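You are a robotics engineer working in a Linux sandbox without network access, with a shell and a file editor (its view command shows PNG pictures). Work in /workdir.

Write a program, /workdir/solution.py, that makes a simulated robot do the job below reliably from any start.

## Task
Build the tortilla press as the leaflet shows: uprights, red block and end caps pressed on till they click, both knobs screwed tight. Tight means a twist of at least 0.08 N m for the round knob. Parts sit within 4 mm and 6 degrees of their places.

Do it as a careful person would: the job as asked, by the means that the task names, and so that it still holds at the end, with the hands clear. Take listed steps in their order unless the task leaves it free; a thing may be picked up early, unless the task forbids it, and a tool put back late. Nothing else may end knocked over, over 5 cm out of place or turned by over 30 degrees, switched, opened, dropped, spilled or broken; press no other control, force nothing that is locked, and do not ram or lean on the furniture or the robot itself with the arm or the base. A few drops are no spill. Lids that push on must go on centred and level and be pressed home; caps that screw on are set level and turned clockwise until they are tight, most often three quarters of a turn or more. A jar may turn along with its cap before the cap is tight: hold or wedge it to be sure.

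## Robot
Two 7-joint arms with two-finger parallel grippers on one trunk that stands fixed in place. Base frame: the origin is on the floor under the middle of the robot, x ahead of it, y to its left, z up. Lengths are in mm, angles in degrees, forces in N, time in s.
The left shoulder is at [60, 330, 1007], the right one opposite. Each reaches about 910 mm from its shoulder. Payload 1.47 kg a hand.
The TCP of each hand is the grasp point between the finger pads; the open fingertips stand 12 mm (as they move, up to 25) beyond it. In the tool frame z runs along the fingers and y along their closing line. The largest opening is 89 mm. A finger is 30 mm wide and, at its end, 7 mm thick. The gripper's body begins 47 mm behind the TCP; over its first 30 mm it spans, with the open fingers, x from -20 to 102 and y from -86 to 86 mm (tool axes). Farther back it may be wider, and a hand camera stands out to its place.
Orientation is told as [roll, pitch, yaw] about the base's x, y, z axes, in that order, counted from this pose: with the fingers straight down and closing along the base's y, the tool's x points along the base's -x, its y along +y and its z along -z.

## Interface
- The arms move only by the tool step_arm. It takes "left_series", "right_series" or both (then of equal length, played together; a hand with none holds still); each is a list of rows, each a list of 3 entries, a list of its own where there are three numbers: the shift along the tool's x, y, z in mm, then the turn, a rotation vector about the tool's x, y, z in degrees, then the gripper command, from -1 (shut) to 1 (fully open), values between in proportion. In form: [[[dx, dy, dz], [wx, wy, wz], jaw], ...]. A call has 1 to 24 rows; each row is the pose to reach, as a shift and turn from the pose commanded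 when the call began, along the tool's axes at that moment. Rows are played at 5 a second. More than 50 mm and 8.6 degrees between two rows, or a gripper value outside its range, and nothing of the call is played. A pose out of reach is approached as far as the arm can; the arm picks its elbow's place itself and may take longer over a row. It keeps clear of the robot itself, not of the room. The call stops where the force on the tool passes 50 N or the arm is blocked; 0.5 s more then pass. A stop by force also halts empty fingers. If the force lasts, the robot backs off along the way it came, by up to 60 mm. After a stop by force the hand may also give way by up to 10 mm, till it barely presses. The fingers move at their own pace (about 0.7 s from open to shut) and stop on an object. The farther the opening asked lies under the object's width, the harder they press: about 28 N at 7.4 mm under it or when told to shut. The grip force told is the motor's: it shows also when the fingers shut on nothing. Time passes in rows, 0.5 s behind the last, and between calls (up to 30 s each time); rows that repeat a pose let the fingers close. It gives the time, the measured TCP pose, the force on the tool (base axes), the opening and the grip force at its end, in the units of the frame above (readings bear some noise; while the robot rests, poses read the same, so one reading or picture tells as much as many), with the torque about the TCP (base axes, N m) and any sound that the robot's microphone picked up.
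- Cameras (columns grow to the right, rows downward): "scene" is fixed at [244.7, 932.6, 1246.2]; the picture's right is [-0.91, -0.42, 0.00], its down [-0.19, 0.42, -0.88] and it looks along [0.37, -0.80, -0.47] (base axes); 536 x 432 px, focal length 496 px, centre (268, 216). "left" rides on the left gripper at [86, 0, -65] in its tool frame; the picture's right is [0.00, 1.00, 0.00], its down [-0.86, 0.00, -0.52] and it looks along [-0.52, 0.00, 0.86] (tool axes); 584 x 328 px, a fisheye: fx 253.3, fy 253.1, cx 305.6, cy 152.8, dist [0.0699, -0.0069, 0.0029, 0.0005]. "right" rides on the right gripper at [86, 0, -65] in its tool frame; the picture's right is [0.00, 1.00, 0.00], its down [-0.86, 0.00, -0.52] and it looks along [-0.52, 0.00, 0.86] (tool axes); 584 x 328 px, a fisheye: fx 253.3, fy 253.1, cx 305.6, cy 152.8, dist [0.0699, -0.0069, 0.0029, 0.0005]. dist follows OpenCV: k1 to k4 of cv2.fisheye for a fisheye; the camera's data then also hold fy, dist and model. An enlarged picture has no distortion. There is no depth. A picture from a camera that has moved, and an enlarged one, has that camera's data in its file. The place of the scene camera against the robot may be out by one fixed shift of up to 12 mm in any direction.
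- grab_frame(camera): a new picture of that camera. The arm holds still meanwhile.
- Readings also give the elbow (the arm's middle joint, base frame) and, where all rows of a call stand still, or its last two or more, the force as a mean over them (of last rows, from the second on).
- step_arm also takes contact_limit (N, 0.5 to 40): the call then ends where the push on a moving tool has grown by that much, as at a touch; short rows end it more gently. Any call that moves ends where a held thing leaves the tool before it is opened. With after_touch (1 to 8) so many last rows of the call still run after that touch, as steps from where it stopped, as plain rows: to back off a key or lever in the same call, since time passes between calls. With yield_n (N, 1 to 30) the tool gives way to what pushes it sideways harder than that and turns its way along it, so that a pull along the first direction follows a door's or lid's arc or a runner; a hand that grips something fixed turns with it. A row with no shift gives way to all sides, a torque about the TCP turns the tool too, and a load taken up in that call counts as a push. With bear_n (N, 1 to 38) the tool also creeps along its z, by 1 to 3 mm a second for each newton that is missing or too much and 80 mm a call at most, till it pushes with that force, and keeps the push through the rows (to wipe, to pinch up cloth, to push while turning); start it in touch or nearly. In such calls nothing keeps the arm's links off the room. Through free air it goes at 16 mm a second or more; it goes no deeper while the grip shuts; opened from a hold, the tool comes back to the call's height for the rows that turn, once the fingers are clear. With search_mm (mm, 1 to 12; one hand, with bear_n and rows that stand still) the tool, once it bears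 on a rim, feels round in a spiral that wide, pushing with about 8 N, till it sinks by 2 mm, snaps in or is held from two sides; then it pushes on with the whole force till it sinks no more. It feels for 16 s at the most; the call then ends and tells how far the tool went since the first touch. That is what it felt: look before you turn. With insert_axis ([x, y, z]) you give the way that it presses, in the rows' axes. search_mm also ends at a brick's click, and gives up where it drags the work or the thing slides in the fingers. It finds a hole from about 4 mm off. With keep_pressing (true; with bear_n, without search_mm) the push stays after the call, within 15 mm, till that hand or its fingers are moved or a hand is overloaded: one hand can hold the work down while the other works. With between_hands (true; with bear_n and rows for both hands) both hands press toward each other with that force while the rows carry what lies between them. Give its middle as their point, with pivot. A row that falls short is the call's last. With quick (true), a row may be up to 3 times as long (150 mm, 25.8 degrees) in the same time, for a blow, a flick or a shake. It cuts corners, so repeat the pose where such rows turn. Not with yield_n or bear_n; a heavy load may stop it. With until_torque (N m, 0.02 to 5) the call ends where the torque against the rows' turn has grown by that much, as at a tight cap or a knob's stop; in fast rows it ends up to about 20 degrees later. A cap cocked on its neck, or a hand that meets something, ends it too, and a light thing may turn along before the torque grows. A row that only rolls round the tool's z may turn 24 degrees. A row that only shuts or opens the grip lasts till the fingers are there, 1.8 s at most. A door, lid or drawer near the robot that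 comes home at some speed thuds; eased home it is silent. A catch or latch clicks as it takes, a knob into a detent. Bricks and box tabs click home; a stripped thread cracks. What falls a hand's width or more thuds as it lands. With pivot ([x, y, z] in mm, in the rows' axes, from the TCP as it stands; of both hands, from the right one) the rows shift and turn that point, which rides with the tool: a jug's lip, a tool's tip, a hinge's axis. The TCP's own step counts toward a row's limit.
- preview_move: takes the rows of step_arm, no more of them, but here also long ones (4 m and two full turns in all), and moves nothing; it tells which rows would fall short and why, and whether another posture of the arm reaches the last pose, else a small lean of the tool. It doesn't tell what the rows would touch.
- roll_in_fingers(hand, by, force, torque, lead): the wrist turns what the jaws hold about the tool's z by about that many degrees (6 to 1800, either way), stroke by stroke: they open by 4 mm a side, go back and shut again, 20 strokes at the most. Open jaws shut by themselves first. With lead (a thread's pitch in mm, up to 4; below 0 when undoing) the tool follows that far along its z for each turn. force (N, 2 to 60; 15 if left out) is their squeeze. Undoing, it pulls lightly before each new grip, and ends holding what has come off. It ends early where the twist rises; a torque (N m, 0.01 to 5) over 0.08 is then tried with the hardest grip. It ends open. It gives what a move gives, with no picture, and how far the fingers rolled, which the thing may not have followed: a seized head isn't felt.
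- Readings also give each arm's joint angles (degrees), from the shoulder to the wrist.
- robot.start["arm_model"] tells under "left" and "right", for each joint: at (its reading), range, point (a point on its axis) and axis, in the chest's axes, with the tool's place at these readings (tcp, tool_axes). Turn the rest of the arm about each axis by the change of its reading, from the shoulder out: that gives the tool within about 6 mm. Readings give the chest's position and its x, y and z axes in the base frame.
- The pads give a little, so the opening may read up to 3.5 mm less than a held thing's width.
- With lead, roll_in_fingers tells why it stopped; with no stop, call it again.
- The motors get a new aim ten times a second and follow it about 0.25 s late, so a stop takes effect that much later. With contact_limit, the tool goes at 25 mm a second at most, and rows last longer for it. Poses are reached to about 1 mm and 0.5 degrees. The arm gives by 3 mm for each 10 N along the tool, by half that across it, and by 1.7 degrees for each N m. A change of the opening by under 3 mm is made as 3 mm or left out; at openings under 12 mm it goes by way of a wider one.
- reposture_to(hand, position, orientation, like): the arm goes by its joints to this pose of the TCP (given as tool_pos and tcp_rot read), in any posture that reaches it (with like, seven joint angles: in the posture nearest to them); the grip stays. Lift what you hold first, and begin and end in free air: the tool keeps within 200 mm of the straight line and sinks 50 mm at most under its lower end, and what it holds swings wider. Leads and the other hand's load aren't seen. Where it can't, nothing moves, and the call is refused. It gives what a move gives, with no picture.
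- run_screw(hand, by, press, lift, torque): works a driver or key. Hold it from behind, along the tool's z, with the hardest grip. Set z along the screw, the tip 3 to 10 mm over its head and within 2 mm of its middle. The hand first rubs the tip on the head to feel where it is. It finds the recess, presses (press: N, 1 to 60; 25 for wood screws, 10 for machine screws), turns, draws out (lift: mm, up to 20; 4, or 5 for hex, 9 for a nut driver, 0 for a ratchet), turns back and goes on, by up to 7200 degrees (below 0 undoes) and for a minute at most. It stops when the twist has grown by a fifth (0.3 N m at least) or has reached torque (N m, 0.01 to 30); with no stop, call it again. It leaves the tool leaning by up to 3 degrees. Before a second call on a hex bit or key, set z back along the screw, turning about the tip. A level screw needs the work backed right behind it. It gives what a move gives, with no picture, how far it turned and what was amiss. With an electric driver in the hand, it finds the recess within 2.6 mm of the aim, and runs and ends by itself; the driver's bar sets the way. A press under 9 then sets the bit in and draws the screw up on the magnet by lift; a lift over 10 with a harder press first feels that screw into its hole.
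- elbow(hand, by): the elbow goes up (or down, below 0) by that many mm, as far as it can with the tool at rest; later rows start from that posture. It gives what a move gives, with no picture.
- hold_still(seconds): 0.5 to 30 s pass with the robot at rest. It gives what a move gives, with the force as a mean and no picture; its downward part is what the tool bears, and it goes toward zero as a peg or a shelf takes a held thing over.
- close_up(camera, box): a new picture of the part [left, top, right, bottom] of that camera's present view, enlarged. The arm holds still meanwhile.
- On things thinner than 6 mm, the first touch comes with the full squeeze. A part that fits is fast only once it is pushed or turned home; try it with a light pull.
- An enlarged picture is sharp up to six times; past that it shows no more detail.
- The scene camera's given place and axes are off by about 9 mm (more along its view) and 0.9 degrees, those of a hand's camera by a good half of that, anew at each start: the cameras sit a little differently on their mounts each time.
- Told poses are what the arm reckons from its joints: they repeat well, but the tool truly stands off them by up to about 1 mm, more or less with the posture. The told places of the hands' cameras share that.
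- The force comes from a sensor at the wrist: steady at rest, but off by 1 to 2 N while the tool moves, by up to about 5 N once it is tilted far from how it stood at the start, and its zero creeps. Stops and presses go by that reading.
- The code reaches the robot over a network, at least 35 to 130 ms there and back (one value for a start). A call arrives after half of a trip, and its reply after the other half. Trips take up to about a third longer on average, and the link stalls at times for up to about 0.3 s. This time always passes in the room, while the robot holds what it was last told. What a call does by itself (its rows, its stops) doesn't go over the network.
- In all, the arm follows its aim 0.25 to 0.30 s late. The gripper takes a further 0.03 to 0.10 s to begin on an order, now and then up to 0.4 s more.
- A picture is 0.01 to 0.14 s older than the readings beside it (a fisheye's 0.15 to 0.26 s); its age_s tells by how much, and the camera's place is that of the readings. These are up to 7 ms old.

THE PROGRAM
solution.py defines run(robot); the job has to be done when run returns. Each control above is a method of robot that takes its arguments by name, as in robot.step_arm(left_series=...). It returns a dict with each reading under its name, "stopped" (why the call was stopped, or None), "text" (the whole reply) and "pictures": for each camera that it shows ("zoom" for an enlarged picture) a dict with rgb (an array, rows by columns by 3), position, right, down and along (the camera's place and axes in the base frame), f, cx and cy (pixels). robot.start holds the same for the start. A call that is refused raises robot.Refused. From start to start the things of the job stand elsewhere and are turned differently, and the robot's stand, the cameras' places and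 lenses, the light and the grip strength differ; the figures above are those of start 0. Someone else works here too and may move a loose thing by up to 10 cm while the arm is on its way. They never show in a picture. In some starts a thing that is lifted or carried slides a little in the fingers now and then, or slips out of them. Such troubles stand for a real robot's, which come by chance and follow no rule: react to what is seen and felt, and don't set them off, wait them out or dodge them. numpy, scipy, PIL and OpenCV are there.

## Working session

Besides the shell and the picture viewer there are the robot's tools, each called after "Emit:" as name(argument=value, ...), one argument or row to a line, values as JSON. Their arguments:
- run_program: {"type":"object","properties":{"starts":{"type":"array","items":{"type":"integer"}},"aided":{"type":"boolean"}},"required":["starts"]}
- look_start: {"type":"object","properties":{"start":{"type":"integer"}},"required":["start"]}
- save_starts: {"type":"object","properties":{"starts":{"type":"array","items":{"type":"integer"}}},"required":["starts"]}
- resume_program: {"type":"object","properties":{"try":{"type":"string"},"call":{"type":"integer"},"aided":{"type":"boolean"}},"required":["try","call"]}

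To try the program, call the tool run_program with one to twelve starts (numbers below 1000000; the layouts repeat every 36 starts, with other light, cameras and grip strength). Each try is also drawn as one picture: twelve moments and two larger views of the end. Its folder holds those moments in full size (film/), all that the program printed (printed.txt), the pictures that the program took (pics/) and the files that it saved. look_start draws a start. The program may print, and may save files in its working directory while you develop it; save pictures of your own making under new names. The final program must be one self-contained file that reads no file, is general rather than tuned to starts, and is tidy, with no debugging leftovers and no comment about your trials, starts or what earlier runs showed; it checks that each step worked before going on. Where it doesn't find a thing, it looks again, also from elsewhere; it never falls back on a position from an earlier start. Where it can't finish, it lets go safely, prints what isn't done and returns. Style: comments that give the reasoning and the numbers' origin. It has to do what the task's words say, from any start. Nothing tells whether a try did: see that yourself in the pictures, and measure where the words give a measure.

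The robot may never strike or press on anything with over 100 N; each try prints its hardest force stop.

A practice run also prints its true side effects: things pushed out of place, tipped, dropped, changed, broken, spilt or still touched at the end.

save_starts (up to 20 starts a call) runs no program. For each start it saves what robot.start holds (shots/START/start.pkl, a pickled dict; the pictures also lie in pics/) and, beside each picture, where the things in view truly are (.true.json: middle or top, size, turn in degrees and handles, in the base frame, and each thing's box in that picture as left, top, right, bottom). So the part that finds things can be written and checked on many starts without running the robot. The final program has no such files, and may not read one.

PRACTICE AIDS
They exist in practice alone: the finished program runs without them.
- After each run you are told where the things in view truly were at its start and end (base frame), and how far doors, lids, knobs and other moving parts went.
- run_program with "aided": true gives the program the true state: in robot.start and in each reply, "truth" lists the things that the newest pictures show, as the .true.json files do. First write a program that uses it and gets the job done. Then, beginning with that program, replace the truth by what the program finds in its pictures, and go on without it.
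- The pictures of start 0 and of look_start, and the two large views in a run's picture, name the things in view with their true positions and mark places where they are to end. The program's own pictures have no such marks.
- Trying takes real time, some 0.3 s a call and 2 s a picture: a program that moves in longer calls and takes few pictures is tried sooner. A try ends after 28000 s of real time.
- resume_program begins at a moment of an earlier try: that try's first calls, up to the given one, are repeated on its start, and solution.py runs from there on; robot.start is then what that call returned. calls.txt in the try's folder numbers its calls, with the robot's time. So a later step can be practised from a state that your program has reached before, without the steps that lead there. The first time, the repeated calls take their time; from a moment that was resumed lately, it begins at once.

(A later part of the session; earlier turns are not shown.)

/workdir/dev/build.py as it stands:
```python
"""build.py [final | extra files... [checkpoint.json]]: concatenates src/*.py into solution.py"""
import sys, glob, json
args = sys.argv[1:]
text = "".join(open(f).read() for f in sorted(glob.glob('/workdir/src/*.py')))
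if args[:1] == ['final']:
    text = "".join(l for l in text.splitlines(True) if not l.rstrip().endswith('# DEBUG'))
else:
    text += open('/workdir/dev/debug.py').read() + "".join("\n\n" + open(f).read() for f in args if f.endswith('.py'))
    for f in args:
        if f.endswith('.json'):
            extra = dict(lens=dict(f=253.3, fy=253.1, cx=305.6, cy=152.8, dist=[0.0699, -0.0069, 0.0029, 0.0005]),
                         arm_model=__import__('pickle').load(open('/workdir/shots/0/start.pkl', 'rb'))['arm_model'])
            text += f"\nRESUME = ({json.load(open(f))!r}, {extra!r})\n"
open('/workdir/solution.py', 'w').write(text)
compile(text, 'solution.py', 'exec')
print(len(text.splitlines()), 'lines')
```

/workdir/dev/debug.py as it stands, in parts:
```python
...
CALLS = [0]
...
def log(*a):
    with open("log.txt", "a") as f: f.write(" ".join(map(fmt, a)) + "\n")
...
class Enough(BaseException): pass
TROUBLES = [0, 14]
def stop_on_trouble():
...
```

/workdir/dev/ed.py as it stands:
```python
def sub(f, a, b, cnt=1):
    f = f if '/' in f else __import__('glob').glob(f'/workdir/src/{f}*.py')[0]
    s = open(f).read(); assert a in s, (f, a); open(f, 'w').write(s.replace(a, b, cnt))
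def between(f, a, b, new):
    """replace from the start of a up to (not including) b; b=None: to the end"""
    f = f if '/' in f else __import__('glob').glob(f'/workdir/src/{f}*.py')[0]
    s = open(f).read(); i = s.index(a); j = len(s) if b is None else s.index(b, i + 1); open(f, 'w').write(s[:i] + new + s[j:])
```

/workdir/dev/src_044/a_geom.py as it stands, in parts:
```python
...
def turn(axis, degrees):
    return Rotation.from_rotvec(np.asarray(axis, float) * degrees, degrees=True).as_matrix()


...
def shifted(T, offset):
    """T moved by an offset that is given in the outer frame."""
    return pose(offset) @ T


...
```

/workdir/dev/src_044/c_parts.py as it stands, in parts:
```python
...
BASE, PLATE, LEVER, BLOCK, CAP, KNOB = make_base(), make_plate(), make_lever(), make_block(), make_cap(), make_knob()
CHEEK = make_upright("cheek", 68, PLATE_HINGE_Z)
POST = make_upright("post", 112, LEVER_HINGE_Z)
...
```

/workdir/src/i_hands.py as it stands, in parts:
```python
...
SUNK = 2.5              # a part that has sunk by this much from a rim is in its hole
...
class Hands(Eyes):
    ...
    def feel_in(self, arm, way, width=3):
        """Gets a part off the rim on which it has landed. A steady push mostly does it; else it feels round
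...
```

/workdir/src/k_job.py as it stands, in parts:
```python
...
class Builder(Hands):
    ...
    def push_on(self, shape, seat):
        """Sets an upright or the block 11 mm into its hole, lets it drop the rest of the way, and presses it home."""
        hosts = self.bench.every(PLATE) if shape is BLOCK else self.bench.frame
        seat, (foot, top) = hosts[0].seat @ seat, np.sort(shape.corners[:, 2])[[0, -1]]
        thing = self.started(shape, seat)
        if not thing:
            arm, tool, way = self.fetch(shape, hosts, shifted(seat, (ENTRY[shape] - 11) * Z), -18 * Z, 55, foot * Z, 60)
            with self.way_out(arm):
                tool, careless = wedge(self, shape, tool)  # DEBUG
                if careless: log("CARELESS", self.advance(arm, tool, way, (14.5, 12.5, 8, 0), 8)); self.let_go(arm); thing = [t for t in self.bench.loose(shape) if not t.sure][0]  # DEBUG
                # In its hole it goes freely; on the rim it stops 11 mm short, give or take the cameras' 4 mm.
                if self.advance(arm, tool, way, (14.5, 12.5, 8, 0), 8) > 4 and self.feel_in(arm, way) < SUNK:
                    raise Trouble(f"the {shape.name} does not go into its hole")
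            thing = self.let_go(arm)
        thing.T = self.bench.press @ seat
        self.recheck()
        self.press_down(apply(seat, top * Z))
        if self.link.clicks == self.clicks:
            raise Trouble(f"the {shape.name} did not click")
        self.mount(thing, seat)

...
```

```bash
cd /workdir; cat > /tmp/e.py <<'E'
exec(open('/workdir/dev/ed.py').read())
between('k','                tool, careless = wedge','                # In its hole it goes','''                tool = wedge(self, shape, tool)  # DEBUG
''')
open('/workdir/dev/debug.py','a').write('''def wedge(self, shape, tool):
    """test set-up: the first try at each upright is aimed 0.7 mm off, and let go on the rim if it lands there"""
    def careless(arm, way, width=3):
        if arm.held and arm.held.shape in (CHEEK, POST) and not self.failures:
            log("CARELESS"); return SUNK
        return Hands.feel_in(self, arm, way, width)
    if shape is BLOCK or self.failures or np.linalg.norm(self.centre[:2] - (576, -122)) < 8: return tool
    self.feel_in = careless
    return shifted(tool, 0.7 * turn(Z, 77 * CALLS[0]) @ X)
''')
s=open('/workdir/dev/debug.py').read().replace('TROUBLES = [0, 14]','TROUBLES = [0, 18]'); open('/workdir/dev/debug.py','w').write(s)
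E
python3 /tmp/e.py; python3 dev/lint.py | tail -6; python3 dev/build.py
```

```text
undefined []
unused defs []
unused globals []
unused attrs set()
2807 lines; lengths over 120/130/140: [0, 0, 0]
['for shape in KIT:   # a part that is taken to lie elsewhere might be run into, o']
3036 lines
```

Emit:
run_program(
  starts=[166,202,75,84,88,41,53,59],
)

```text
start 166: the program ran to its end; ended at 2339 s after 1279 calls; force stops 0; side effects: none; picture: runs/045_start166/film.png
truly, at the start (base frame, mm): press base middle [576.0, -122.0, 757.0], turned 162.0 degrees; press plate middle [626.0, 318.0, 769.0], turned -158.0 degrees; press lever middle [528.0, -568.0, 768.0], turned -68.0 degrees; long pin middle [590.0, -350.0, 760.0], turned -87.0 degrees; short pin middle [585.0, -404.0, 760.0], turned -87.0 degrees; short cheek middle [462.0, 364.0, 757.0], turned 108.0 degrees; short cheek middle [433.0, 198.0, 759.0], turned -175.0 degrees; tall post middle [793.0, -423.0, 755.0], turned 49.0 degrees; tall post middle [736.0, -471.0, 759.0], turned -77.0 degrees; pressure block middle [761.0, 165.0, 756.0], turned -157.0 degrees; red end cap middle [465.0, -355.0, 760.0], turned -87.0 degrees; red end cap middle [468.0, -409.0, 760.0], turned -87.0 degrees; round knob middle [564.0, 156.0, 766.0], turned -161.0 degrees; round knob middle [439.0, 141.0, 766.0], turned 174.0 degrees; press lever board middle [585.0, -438.0, 750.0], turned -87.0 degrees; press plate board middle [590.0, 235.0, 750.0], turned -90.0 degrees
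truly, at the end (base frame, mm): press base middle [575.0, -76.0, 757.0], turned -97.0 degrees; press plate middle [579.0, -56.0, 793.0], turned -97.0 degrees; press lever middle [576.0, -70.0, 851.0], turned -97.0 degrees; long pin middle [585.0, 27.0, 800.0], turned -97.0 degrees; short pin middle [559.0, -181.0, 845.0], turned -97.0 degrees; short cheek middle [620.0, 24.0, 786.0], turned 83.0 degrees; short cheek middle [556.0, 32.0, 786.0], turned 83.0 degrees; tall post middle [537.0, -177.0, 808.0], turned 83.0 degrees; tall post middle [587.0, -183.0, 808.0], turned 83.0 degrees; pressure block middle [578.0, -63.0, 816.0], turned 84.0 degrees; red end cap middle [605.0, -186.0, 845.0], turned -97.0 degrees; red end cap middle [638.0, 21.0, 800.0], turned -97.0 degrees; round knob middle [518.0, -116.0, 806.0], turned -53.0 degrees; round knob middle [589.0, 38.0, 874.0], turned 178.0 degrees; press lever board middle [585.0, -438.0, 750.0], turned -87.0 degrees; press plate board middle [590.0, 235.0, 750.0], turned -90.0 degrees
the short pin: the left hand cannot get there to push
The press is built.

start 202: the program ran to its end; ended at 2431 s after 1322 calls; force stops 0; side effects: none; picture: runs/045_start202/film.png
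truly, at the start (base frame, mm): press base middle [576.0, -122.0, 757.0], turned 162.0 degrees; press plate middle [626.0, 318.0, 769.0], turned -158.0 degrees; press lever middle [528.0, -568.0, 768.0], turned -68.0 degrees; long pin middle [590.0, -350.0, 760.0], turned -87.0 degrees; short pin middle [585.0, -404.0, 760.0], turned -87.0 degrees; short cheek middle [462.0, 364.0, 757.0], turned 108.0 degrees; short cheek middle [433.0, 198.0, 759.0], turned -175.0 degrees; tall post middle [793.0, -423.0, 755.0], turned 49.0 degrees; tall post middle [736.0, -471.0, 759.0], turned -77.0 degrees; pressure block middle [761.0, 165.0, 756.0], turned -157.0 degrees; red end cap middle [465.0, -355.0, 760.0], turned -87.0 degrees; red end cap middle [468.0, -409.0, 760.0], turned -87.0 degrees; round knob middle [564.0, 156.0, 766.0], turned -161.0 degrees; round knob middle [439.0, 141.0, 766.0], turned 174.0 degrees; press plate board middle [590.0, 235.0, 750.0], turned -90.0 degrees; cork rest middle [680.0, 148.0, 758.0], turned -90.0 degrees
truly, at the end (base frame, mm): press base middle [546.0, -71.0, 757.0], turned -97.0 degrees; press plate middle [549.0, -50.0, 793.0], turned -97.0 degrees; press lever middle [547.0, -65.0, 851.0], turned -96.0 degrees; long pin middle [555.0, 33.0, 800.0], turned -97.0 degrees; short pin middle [531.0, -176.0, 845.0], turned -97.0 degrees; short cheek middle [590.0, 30.0, 786.0], turned 83.0 degrees; short cheek middle [526.0, 37.0, 786.0], turned 83.0 degrees; tall post middle [509.0, -172.0, 808.0], turned 83.0 degrees; tall post middle [559.0, -178.0, 808.0], turned 84.0 degrees; pressure block middle [548.0, -58.0, 816.0], turned 84.0 degrees; red end cap middle [608.0, 27.0, 800.0], turned -97.0 degrees; red end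 cap middle [577.0, -181.0, 845.0], turned -97.0 degrees; round knob middle [560.0, 44.0, 874.0], turned -159.0 degrees; round knob middle [489.0, -111.0, 806.0], turned 49.0 degrees; press lever board middle [585.0, -438.0, 750.0], turned -87.0 degrees; press plate board middle [590.0, 235.0, 750.0], turned -90.0 degrees
the plate: the plate slipped out of the fingers
The press is built.

start 75: the program ran to its end; ended at 3022 s after 1667 calls; force stops 0; side effects: none; picture: runs/045_start75/film.png
truly, at the start (base frame, mm): press base middle [578.0, 80.0, 757.0], turned -6.0 degrees; press plate middle [610.0, 499.0, 769.0], turned 35.0 degrees; press lever middle [510.0, -434.0, 766.0], turned 142.0 degrees; long pin middle [599.0, -197.0, 760.0], turned -90.0 degrees; short pin middle [592.0, -251.0, 760.0], turned -90.0 degrees; short cheek middle [414.0, 483.0, 756.0], turned -4.0 degrees; short cheek middle [411.0, 355.0, 757.0], turned -4.0 degrees; tall post middle [738.0, -310.0, 759.0], turned -61.0 degrees; tall post middle [654.0, -132.0, 749.0], turned -78.0 degrees; pressure block middle [670.0, 294.0, 769.0], turned -2.0 degrees; red end cap middle [474.0, -197.0, 760.0], turned -90.0 degrees; red end cap middle [474.0, -251.0, 760.0], turned -90.0 degrees; round knob middle [635.0, 346.0, 766.0], turned 12.0 degrees; round knob middle [470.0, 322.0, 766.0], turned 114.0 degrees; press plate board middle [583.0, 385.0, 750.0], turned -92.0 degrees; cork rest middle [670.0, 294.0, 758.0], turned -92.0 degrees
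truly, at the end (base frame, mm): press base middle [583.0, 65.0, 757.0], turned -87.0 degrees; press plate middle [583.0, 89.0, 793.0], turned -87.0 degrees; press lever middle [584.0, 72.0, 851.0], turned -87.0 degrees; long pin middle [576.0, 171.0, 800.0], turned -87.0 degrees; short pin middle [585.0, -40.0, 845.0], turned -87.0 degrees; short cheek middle [610.0, 171.0, 786.0], turned 93.0 degrees; short cheek middle [546.0, 169.0, 786.0], turned 93.0 degrees; tall post middle [563.0, -41.0, 808.0], turned 93.0 degrees; tall post middle [612.0, -39.0, 808.0], turned 93.0 degrees; pressure block middle [583.0, 82.0, 816.0], turned -87.0 degrees; red end cap middle [631.0, -38.0, 845.0], turned -87.0 degrees; red end cap middle [629.0, 173.0, 800.0], turned -87.0 degrees; round knob middle [579.0, 181.0, 874.0], turned 9.0 degrees; round knob middle [533.0, 19.0, 806.0], turned 38.0 degrees; press plate board middle [583.0, 385.0, 750.0], turned -92.0 degrees; press lever board middle [590.0, -285.0, 750.0], turned -90.0 degrees
the short pin: no hand can take the short pin
the short pin: a short pin is nowhere to be seen
the long pin's cap: the left arm cannot get to its place
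the long pin's cap: the left arm cannot get to its place
The press is built.

start 84: the program ran to its end; ended at 2545 s after 1590 calls; force stops 0; side effects: press cheek1 on the floor; picture: runs/045_start84/film.png
truly, at the start (base frame, mm): press base middle [606.0, 17.0, 757.0], turned -177.0 degrees; press plate middle [665.0, 443.0, 769.0], turned 172.0 degrees; press lever middle [551.0, -462.0, 768.0], turned 89.0 degrees; long pin middle [587.0, -246.0, 760.0], turned -89.0 degrees; short pin middle [580.0, -300.0, 760.0], turned -89.0 degrees; short cheek middle [542.0, 246.0, 759.0], turned -112.0 degrees; short cheek middle [416.0, 381.0, 756.0], turned 0.0 degrees; tall post middle [668.0, -305.0, 759.0], turned -171.0 degrees; tall post middle [818.0, -300.0, 749.0], turned -17.0 degrees; pressure block middle [680.0, 248.0, 769.0], turned 0.0 degrees; red end cap middle [462.0, -247.0, 760.0], turned -89.0 degrees; red end cap middle [462.0, -301.0, 760.0], turned -89.0 degrees; round knob middle [452.0, 247.0, 766.0], turned -46.0 degrees; round knob middle [498.0, 318.0, 766.0], turned 170.0 degrees; press plate board middle [590.0, 335.0, 750.0], turned -90.0 degrees; press lever board middle [579.0, -334.0, 750.0], turned -89.0 degrees
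truly, at the end (base frame, mm): press base middle [569.0, -27.0, 757.0], turned -95.0 degrees; press plate middle [665.0, 443.0, 769.0], turned 172.0 degrees; press lever middle [551.0, -462.0, 768.0], turned 89.0 degrees; long pin middle [587.0, -246.0, 760.0], turned -89.0 degrees; short pin middle [580.0, -300.0, 760.0], turned -89.0 degrees; short cheek middle [610.0, 75.0, 786.0], turned 85.0 degrees; short cheek middle [393.0, 46.0, 9.0], turned -152.0 degrees; tall post middle [668.0, -305.0, 759.0], turned -171.0 degrees; tall post middle [818.0, -300.0, 749.0], turned -17.0 degrees; pressure block middle [680.0, 248.0, 769.0], turned 0.0 degrees; red end cap middle [462.0, -247.0, 760.0], turned -89.0 degrees; red end cap middle [462.0, -301.0, 760.0], turned -89.0 degrees; round knob middle [452.0, 247.0, 766.0], turned -46.0 degrees; round knob middle [498.0, 318.0, 766.0], turned 170.0 degrees; press lever board middle [579.0, -334.0, 750.0], turned -89.0 degrees; press plate board middle [590.0, 335.0, 750.0], turned -90.0 degrees
the second cheek: the cheek slipped out of the fingers
the second cheek: a cheek is nowhere to be seen
the second cheek: a cheek is nowhere to be seen
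the second cheek: a cheek is nowhere to be seen
the second cheek: a cheek is nowhere to be seen
the second cheek: a cheek is nowhere to be seen
the second cheek: a cheek is nowhere to be seen
the second cheek: a cheek is nowhere to be seen
the second cheek: a cheek is nowhere to be seen
Not done: the second cheek, the first post, the second post, the plate, the long pin, the block, the lever, the short pin, the short pin's cap, the long pin's cap, the plate's knob, the lever's knob, setting plate and lever straight

start 88: the program ran to its end; ended at 2729 s after 1433 calls; force stops 0; side effects: none; picture: runs/045_start88/film.png
truly, at the start (base frame, mm): press base middle [608.0, 51.0, 757.0], turned 83.0 degrees; press plate middle [667.0, 428.0, 769.0], turned -4.0 degrees; press lever middle [481.0, -415.0, 768.0], turned -75.0 degrees; long pin middle [603.0, -202.0, 760.0], turned -93.0 degrees; short pin middle [594.0, -256.0, 760.0], turned -93.0 degrees; short cheek middle [469.0, 505.0, 759.0], turned -103.0 degrees; short cheek middle [418.0, 449.0, 757.0], turned -18.0 degrees; tall post middle [783.0, -331.0, 756.0], turned 56.0 degrees; tall post middle [805.0, -217.0, 755.0], turned 64.0 degrees; pressure block middle [565.0, 295.0, 766.0], turned 176.0 degrees; red end cap middle [478.0, -197.0, 760.0], turned -93.0 degrees; red end cap middle [476.0, -251.0, 760.0], turned -93.0 degrees; round knob middle [513.0, 375.0, 766.0], turned 37.0 degrees; round knob middle [516.0, 459.0, 766.0], turned -99.0 degrees; press lever board middle [590.0, -290.0, 750.0], turned -93.0 degrees; press plate board middle [590.0, 385.0, 750.0], turned -90.0 degrees
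truly, at the end (base frame, mm): press base middle [570.0, 19.0, 757.0], turned -84.0 degrees; press plate middle [568.0, 40.0, 793.0], turned -85.0 degrees; press lever middle [571.0, 25.0, 851.0], turned -84.0 degrees; long pin middle [556.0, 123.0, 800.0], turned -84.0 degrees; short pin middle [579.0, -86.0, 845.0], turned -84.0 degrees; short cheek middle [527.0, 120.0, 786.0], turned 96.0 degrees; short cheek middle [591.0, 127.0, 786.0], turned 96.0 degrees; tall post middle [607.0, -82.0, 808.0], turned 96.0 degrees; tall post middle [557.0, -88.0, 808.0], turned 96.0 degrees; pressure block middle [569.0, 33.0, 816.0], turned 96.0 degrees; red end cap middle [609.0, 128.0, 800.0], turned -84.0 degrees; red end cap middle [625.0, -81.0, 845.0], turned -84.0 degrees; round knob middle [522.0, -32.0, 806.0], turned 41.0 degrees; round knob middle [559.0, 134.0, 874.0], turned -92.0 degrees; press plate board middle [590.0, 385.0, 750.0], turned -90.0 degrees; press lever board middle [590.0, -290.0, 750.0], turned -93.0 degrees
The press is built.

start 41: the program ran to its end; ended at 2994 s after 1603 calls; force stops 0; side effects: none; picture: runs/045_start41/film.png
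truly, at the start (base frame, mm): press base middle [545.0, -38.0, 757.0], turned -5.0 degrees; press plate middle [654.0, 387.0, 769.0], turned -30.0 degrees; press lever middle [489.0, -454.0, 768.0], turned 162.0 degrees; long pin middle [558.0, -312.0, 760.0], turned -92.0 degrees; short pin middle [549.0, -366.0, 760.0], turned -92.0 degrees; short cheek middle [366.0, 327.0, 756.0], turned -1.0 degrees; short cheek middle [455.0, 345.0, 759.0], turned 171.0 degrees; tall post middle [786.0, -409.0, 749.0], turned 75.0 degrees; tall post middle [775.0, -355.0, 749.0], turned 80.0 degrees; pressure block middle [630.0, 198.0, 769.0], turned 0.0 degrees; red end cap middle [433.0, -307.0, 760.0], turned -92.0 degrees; red end cap middle [431.0, -361.0, 760.0], turned -92.0 degrees; round knob middle [522.0, 218.0, 766.0], turned 75.0 degrees; round knob middle [713.0, 217.0, 757.0], turned 89.0 degrees; press plate board middle [540.0, 285.0, 750.0], turned -90.0 degrees; cork rest middle [630.0, 198.0, 758.0], turned -90.0 degrees
truly, at the end (base frame, mm): press base middle [567.0, -21.0, 757.0], turned -86.0 degrees; press plate middle [566.0, 3.0, 793.0], turned -86.0 degrees; press lever middle [567.0, -14.0, 851.0], turned -86.0 degrees; long pin middle [556.0, 84.0, 800.0], turned -86.0 degrees; short pin middle [572.0, -126.0, 845.0], turned -86.0 degrees; short cheek middle [527.0, 82.0, 786.0], turned -86.0 degrees; short cheek middle [591.0, 87.0, 786.0], turned 94.0 degrees; tall post middle [549.0, -127.0, 808.0], turned 94.0 degrees; tall post middle [599.0, -123.0, 808.0], turned 94.0 degrees; pressure block middle [566.0, -5.0, 816.0], turned -86.0 degrees; red end cap middle [609.0, 88.0, 800.0], turned -86.0 degrees; red end cap middle [618.0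, -123.0, 845.0], turned -86.0 degrees; round knob middle [517.0, -68.0, 806.0], turned -164.0 degrees; round knob middle [558.0, 95.0, 874.0], turned 170.0 degrees; press lever board middle [546.0, -400.0, 750.0], turned -92.0 degrees; press plate board middle [540.0, 285.0, 750.0], turned -90.0 degrees
the lever: the lever does not go between the uprights
the plate's knob: the knob does not go onto its stud
The press is built.

start 53: the program ran to its end; ended at 5457 s after 3404 calls; force stops 0; side effects: none; picture: runs/045_start53/film.png
truly, at the start (base frame, mm): press base middle [586.0, 51.0, 757.0], turned -108.0 degrees; press plate middle [677.0, 457.0, 769.0], turned 99.0 degrees; press lever middle [593.0, -353.0, 768.0], turned 25.0 degrees; long pin middle [549.0, -197.0, 760.0], turned -90.0 degrees; short pin middle [542.0, -251.0, 760.0], turned -90.0 degrees; short cheek middle [510.0, 391.0, 759.0], turned 68.0 degrees; short cheek middle [449.0, 519.0, 756.0], turned 74.0 degrees; tall post middle [767.0, -260.0, 749.0], turned -23.0 degrees; tall post middle [661.0, -138.0, 754.0], turned 99.0 degrees; pressure block middle [630.0, 298.0, 769.0], turned 0.0 degrees; red end cap middle [424.0, -197.0, 760.0], turned -90.0 degrees; red end cap middle [424.0, -251.0, 760.0], turned -90.0 degrees; round knob middle [419.0, 329.0, 766.0], turned -53.0 degrees; round knob middle [482.0, 311.0, 766.0], turned 35.0 degrees; press plate board middle [540.0, 385.0, 750.0], turned -90.0 degrees; cork rest middle [630.0, 298.0, 758.0], turned -90.0 degrees
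truly, at the end (base frame, mm): press base middle [583.0, 73.0, 757.0], turned -102.0 degrees; press plate middle [587.0, 96.0, 793.0], turned -102.0 degrees; press lever middle [585.0, 81.0, 851.0], turned -102.0 degrees; long pin middle [545.0, 247.0, 771.0], turned 11.0 degrees; short pin middle [560.0, -28.0, 845.0], turned -102.0 degrees; short cheek middle [636.0, 170.0, 786.0], turned 78.0 degrees; short cheek middle [573.0, 183.0, 786.0], turned 78.0 degrees; tall post middle [537.0, -24.0, 808.0], turned 78.0 degrees; tall post middle [586.0, -35.0, 808.0], turned 78.0 degrees; pressure block middle [585.0, 89.0, 816.0], turned 78.0 degrees; red end cap middle [605.0, -38.0, 845.0], turned -102.0 degrees; red end cap middle [742.0, 487.0, 749.0], turned 128.0 degrees; round knob middle [419.0, 329.0, 766.0], turned -53.0 degrees; round knob middle [482.0, 311.0, 766.0], turned 35.0 degrees; press plate board middle [540.0, 385.0, 750.0], turned -90.0 degrees; press lever board middle [540.0, -285.0, 750.0], turned -90.0 degrees
the long pin: the right arm cannot keep to its line
the block: the press is not where it was
the long pin's cap: the left arm cannot get to its place
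the long pin's cap: no hand can take the cap
the long pin's cap: no hand can take the cap
the long pin's cap: no hand can take the cap
the long pin's cap: no hand can take the cap
the long pin's cap: no hand can take the cap
the long pin's cap: no hand can take the cap
the long pin's cap: no hand can take the cap
the long pin's cap: no hand can take the cap
Not done: the long pin's cap, the plate's knob, the lever's knob, setting plate and lever straight

start 59: the program ran to its end; ended at 2610 s after 1373 calls; force stops 0; side effects: none; picture: runs/045_start59/film.png
truly, at the start (base frame, mm): press base middle [710.0, -11.0, 757.0], turned -175.0 degrees; press plate middle [807.0, 383.0, 769.0], turned -17.0 degrees; press lever middle [739.0, -473.0, 768.0], turned 176.0 degrees; long pin middle [700.0, -298.0, 760.0], turned -88.0 degrees; short pin middle [695.0, -353.0, 760.0], turned -88.0 degrees; short cheek middle [561.0, 420.0, 756.0], turned -124.0 degrees; short cheek middle [617.0, 332.0, 759.0], turned 133.0 degrees; tall post middle [726.0, -251.0, 755.0], turned -91.0 degrees; tall post middle [880.0, -376.0, 755.0], turned 19.0 degrees; pressure block middle [546.0, 325.0, 766.0], turned 2.0 degrees; red end cap middle [575.0, -303.0, 760.0], turned -88.0 degrees; red end cap middle [577.0, -357.0, 760.0], turned -88.0 degrees; round knob middle [567.0, 241.0, 766.0], turned 136.0 degrees; round knob middle [719.0, 207.0, 766.0], turned 69.0 degrees; press plate board middle [690.0, 285.0, 750.0], turned -90.0 degrees
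truly, at the end (base frame, mm): press base middle [608.0, -28.0, 757.0], turned -91.0 degrees; press plate middle [608.0, -7.0, 793.0], turned -91.0 degrees; press lever middle [609.0, -23.0, 851.0], turned -91.0 degrees; long pin middle [607.0, 76.0, 800.0], turned -91.0 degrees; short pin middle [605.0, -134.0, 845.0], turned -91.0 degrees; short cheek middle [642.0, 76.0, 786.0], turned 89.0 degrees; short cheek middle [578.0, 77.0, 786.0], turned 89.0 degrees; tall post middle [632.0, -134.0, 808.0], turned 89.0 degrees; tall post middle [582.0, -133.0, 808.0], turned 89.0 degrees; pressure block middle [608.0, -15.0, 816.0], turned -92.0 degrees; red end cap middle [660.0, 75.0, 800.0], turned -91.0 degrees; red end cap middle [651.0, -135.0, 845.0], turned -91.0 degrees; round knob middle [554.0, -73.0, 806.0], turned 30.0 degrees; round knob middle [611.0, 87.0, 874.0], turned 68.0 degrees; press lever board middle [694.0, -387.0, 750.0], turned -88.0 degrees
the first post: the right hand was stopped on its way: stopped in row 1 (right hand): the held thing left the tool; the commanded pose is now the measured one
The press is built.
```

```bash
cd /workdir; F=runs/045_start53; a=$(grep -n "checkpoint.*the plate t" $F/log.txt | cut -d: -f1); sed -n "$((a-6)),$((a+62))p" $F/log.txt | cut -c1-170
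```

```text
   nudge [0.1 -0.1 0 0 -0.1 0] [-2.1 -0.5 1]
unwind left [80.1 94.3 -123.1 99.5 88.8 123.4 175.1] False
  swing after call 807 z 980.50 800.82 other 418.56 room -7.98
  press [0.6 -0.2 1.3 -0.2 0.1 0.3] 0.64 1
  measure plate 0.72 [0 0.5 1.4][0 -0.4 -0.3] 0.75
  errors [-0.2 1 0.7 -0.2 0.3 1.8]
== checkpoint 812 the plate t = 1351.10 MB 384 cpu 368 06:12
plan long pin right 6.44 [491.6 -196.4 782][-178.1 0 -179.9] 36.00 True
  flat 0.60 0.62 [-0.3 -0.1 0.6 -0.5 0.4 -0.9]
  pick fit 0.60 [-0.3 0.4 0.2 1.9 0 0.9]
  grip 20.20 20 [0.3 0.4 -0.8 -0.1 0.1 0.2]
== checkpoint 827 taken long pin t = 1373.50 MB 384 cpu 370 06:12
unwind right [-87.2 -83.1 82.8 124.5 80.2 92 146.5] True
  swing after call 830 z 981.60 980.58 other 152.04 room 152.04
  watch 0.97 [557.6 320.8 893.2][180 30 75] [1.4 0.2 0.7 2.2 0.6 0.3]
  slid 0.31 0.65 [4.6 -0.1 0.8 0.2 9.8 -0.1]
  compare [-1.6 -0.3 4.1 -0.1 9.3 -0.1] 0.71 host [2.9 1.2 -0.8 -0.2 0 0.2] 0.74
  slid 0.20 0.46 [4.5 -0.2 -10.1 0.2 9.6 -0.1]
  compare [-2.4 -1.6 14.7 0.2 9.8 0.7] 0.47 host [-0.2 1.4 0.6 -0.1 0 0.1] 0.74
  slid 0.19 0.76 [6.9 -0.1 0.8 0.1 9.6 -0.2]
  compare [-2.5 -0.3 4 0 9.2 0] 0.79 host [0.2 1.4 0.5 -0.1 -0.3 -0.1] 0.77
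  slid 0.20 0.45 [-8.1 0.3 -6.4 0.2 9 0.1]
  compare [10 0.1 6.2 -0.1 9.9 0.2] 0.40 host [0.7 1.4 0.1 0.1 -0.1 0.1] 0.74
   advance 98.00 [-0.4 -97.8 -3] [-0.1 0.7 -0.1] [-0.7 -0.1 -1.3] False
   advance 95.50 [-0.5 -95.4 -1.2] [0.1 0.1 -0.2] [0.1 0 -2.1] False
   advance 90.00 [0.3 -90.4 -0.7] [0.1 0.1 -0.1] [-0.4 0.6 -1.3] False
   advance 80.50 [0.1 -80.8 0.1] [0.1 0.1 -0.2] [-1.1 0.3 -1.5] False
   advance 71.00 [0.1 -72 0.2] [0.1 0 -0.1] [-2.7 0.2 -1.4] False
   advance 61.50 [-1.2 -63.4 -0.7] [0.2 0 0.2] [-5 0.8 -1.4] False
  pusher 12.26 [660.1 180.5 786.7][164.3 -42.7 -83.8] 19.42
   advance 7 [-0.2 7.6 -0.3] [-0.1 -0.1 0.1] [0 -0.1 -0.1] False
   advance -3 [0.4 3 0.4] [0 -0.1 0.2] [0.7 0 -0.2] True
   feel in {} None [-4.6 0.2 0.8 0.1 0.1 0] [-1.7 0 0.1]
   advance 52.00 [-1 -54.2 -1.6] [0 -0.1 0] [-3 -0.8 -2] False
   advance 42.50 [-1.4 -45.9 -2.1] [-0.1 0.4 0.2] [-7.2 1.1 -1.7] False
   advance 33.00 [-1.6 -33.7 -2.6] [0 0.6 0.3] [-7 2.2 -3.2] False
   ease ([-4 2.5 -2.4] [3.2 -0.5 0.7])
   ease ([-2.4 3.5 -2.9] [0.4 -0.4 2.1])
   ease ([-2.6 2.3 -2.3] [0.4 -0.7 2.4])
   ease ([-0.3 1.6 -1.8] [0.3 -0.6 1.1])
   ease ([-2.6 3 -3.6])
   ease ([-2.3 1.3 -2.9])
   ease ([-2.9 0.6 -1.6])
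   ease ([-0.6 1.5 -2.7])
   ease ([-0.4 -0.6 -1.8])
TROUBLE the long pin the right arm cannot keep to its line
  press [4.1 3.2 -0.2 0 0.2 -1.4] 0.74 1
  press [-0.5 -1.5 0.7 -0.4 -0.1 0.2] 0.63 1
  measure plate 0.71 [-0.9 1 1.3][0 -0.5 0.2] 0.73
  errors [-1.1 0.7 0.5 -1.1 1.1 1.8]
  flat 0.85 0.85 [0 0.1 0.2 -0.3 -0.1 0]
  pick fit 0.85 [1.1 0.2 0.3 0.4 0 0]
  grip 43.90 44 [-0.6 -0.8 -0.6 0.1 0.1 0]
   nudge [0.2 -0.2 -0.1 0 -0.1 -0.3] [0.3 0.1 0.7]
unwind left [79.5 93.9 -122.9 98.6 88.8 123 175.3] False
  swing after call 930 z 979.80 800.72 other 357.30 room -8.66
  press [0.4 -0.3 0 -0.1 0.1 0.2] 0.68 1
  measure plate 0.72 [0.2 0.8 1.4][0 -0.4 0.1] 0.74
  errors [0 0.7 0.6 0 0.9 1.8]
== checkpoint 935 taken long pin t = 1513.40 MB 384 cpu 377 06:16
travel: short (83.97 20.58) [103.6 93.2 -117.4 91.2 90.3 108.4 175]
unwind right [103.6 93.2 -117.4 91.2 90.3 108.4 175] True
  swing after call 941 z 979.80 808.66 other 145.15 room -23.28
  watch 1.08 [448.3 308.4 892.8][180 30 120] [1.6 0.4 0.6 2.1 0.4 0.4]
  paced left after call 945 173.26 19.24 27.99
  slid 0.51 0.52 [-6.4 0.3 -1 0 -0.2 0]
  compare [-6.4 0.2 3.2 0.1 0.1 0.9] 0.49 host [3 1 -0.2 -0.1 0 0] 0.64
  paced right after call 951 16.42 12.74 14.72
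  slid 0.47 0.48 [6 -0.2 -2.1 -0.1 -3.4 -0.2]
```

```bash
cd /workdir; F=runs/045_start84; a=$(grep -n "checkpoint.*first cheek" $F/log.txt | cut -d: -f1); sed -n "$a,$((a+16))p" $F/log.txt | cut -c1-170; n=$(grep -n "left the tool" $F/calls_log.txt | head -1 | cut -d: -f1); sed -n "$((n-8)),$((n+1))p" $F/calls_log.txt | cut -c1-230
```

```text
== checkpoint 317 the first cheek t = 518.70 MB 370 cpu 155 05:53
plan cheek right 8.12 [406.5 348.7 776.1][149.1 -40.5 110.8] 45.00 True
unwind right [-10.1 -29.8 -12 133.7 -6.2 75.4 100.9] False
  swing after call 322 z 1029.80 980.21 other 105.45 room 105.45
  pick fit 0.90 [0.9 0.3 -0.9 0.5 -1.1 0.3]
  grip 36.00 36 [0 -0.1 1.1 -0.1 0.1 -0.1]
== checkpoint 335 taken cheek t = 542.70 MB 370 cpu 159 05:53
TROUBLE the second cheek the cheek slipped out of the fingers
  press [0.3 -0.1 0 -0.1 -0.1 0] 0.89 1
unwind left [2 -32.1 -21.2 133.7 -11.5 76.5 116.6] False
  swing after call 347 z 1031.00 980.21 other 559.76 room 79.76
unwind left [-3.8 -12.6 11 144.7 -17.2 47 -85.8] False
  swing after call 355 z 979.10 974.09 other 559.60 room 72.34
search cheek ((0.46 0.30) (0.46 0.23) (0.45 -0.01) (0.41 0.32) (0.41 0.32) (0.40 0.08) (0.39 0.13) (0.37 -0.06))
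unwind left [10.8 -16 -16.6 148.7 13.5 41 104.6] False
  swing after call 363 z 980.40 975.83 other 565.43 room 71.86
search cheek ((0.47 0.06) (0.45 0.34) (0.44 0.31) (0.44 0.20) (0.44 0.12) (0.41 0.17) (0.38 -0.02) (0.36 0.09))
#329 t=536.4 step_arm {'right_series': 6} r p=[397.0, 323.5, 799.6] r=[31.0, 40.2, -69.0] F=[-1.7, 0.7, -2.4] M=[0.13, -0.29, -0.29] o=45.2 g=0.0 q=[55, 50, 6, 99, -13, -18, -29]
#330 t=537.5 hold_still {'seconds': 0.5}
#331 t=537.5 close_up {'camera': 'right', 'box': [214, 138, 406, 154]}
#332 t=538.7 step_arm {'right_series': 2} r p=[402.9, 339.2, 784.2] r=[32.4, 40.5, -68.1] F=[-1.7, 0.6, -2.0] M=[0.13, -0.27, -0.26] o=45.2 g=0.1 q=[56, 55, 5, 94, -12, -18, -29]
#333 t=540.3 step_arm {'right_series': 5, 'contact_limit': 7} r p=[407.2, 348.7, 775.8] r=[32.3, 40.5, -68.1] F=[-2.4, -1.0, 0.7] M=[0.12, -0.23, -0.27] o=45.2 g=0.1 q=[56, 57, 5, 90, -12, -17, -29]
#334 t=541.3 step_arm {'right_series': 1} r p=[407.2, 348.2, 774.7] r=[32.3, 40.6, -67.9] F=[-3.2, 0.7, -1.5] M=[0.22, -0.24, -0.19] o=36.0 g=28.3 q=[56, 58, 6, 90, -13, -17, -29]
#335 t=542.7 step_arm {'right_series': 4} r p=[407.0, 347.9, 818.8] r=[32.7, 40.3, -67.7] F=[-1.6, 0.7, -3.1] M=[0.15, -0.29, -0.27] o=36.0 g=27.7 q=[56, 51, 6, 93, -13, -14, -29]
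#336 t=542.7 preview_move {'right_series': 19} || every row is in reach
#337 t=544.2 step_arm {'right_series': 16} r p=[428.9, 300.0, 892.1] r=[38.9, 23.5, -58.1] F=[-1.3, 0.7, -2.1] M=[0.07, -0.27, -0.23] o=0.0 g=22.6 q=[57, 36, 1, 101, -21, -1, -35] || stopped in row 5 (right hand): the held thing l
#338 t=544.2 preview_move {'right_series': 13} || every row is in reach
```

```bash
cd /workdir && ls && ls runs | tail -12 && wc -l src/*.py
```

```text
dev
pics
runs
shots
solution.py
src
start0
044_start48
044_start52
044_start800732
044_start87
045_start166
045_start202
045_start41
045_start53
045_start59
045_start75
045_start84
045_start88
   100 src/a_geom.py
   125 src/b_shape.py
   251 src/c_parts.py
   233 src/d_vision.py
   281 src/e_arm.py
   196 src/f_bench.py
   313 src/g_plan.py
   297 src/h_find.py
   695 src/i_hands.py
    99 src/j_base.py
   281 src/k_job.py
  2871 total
```

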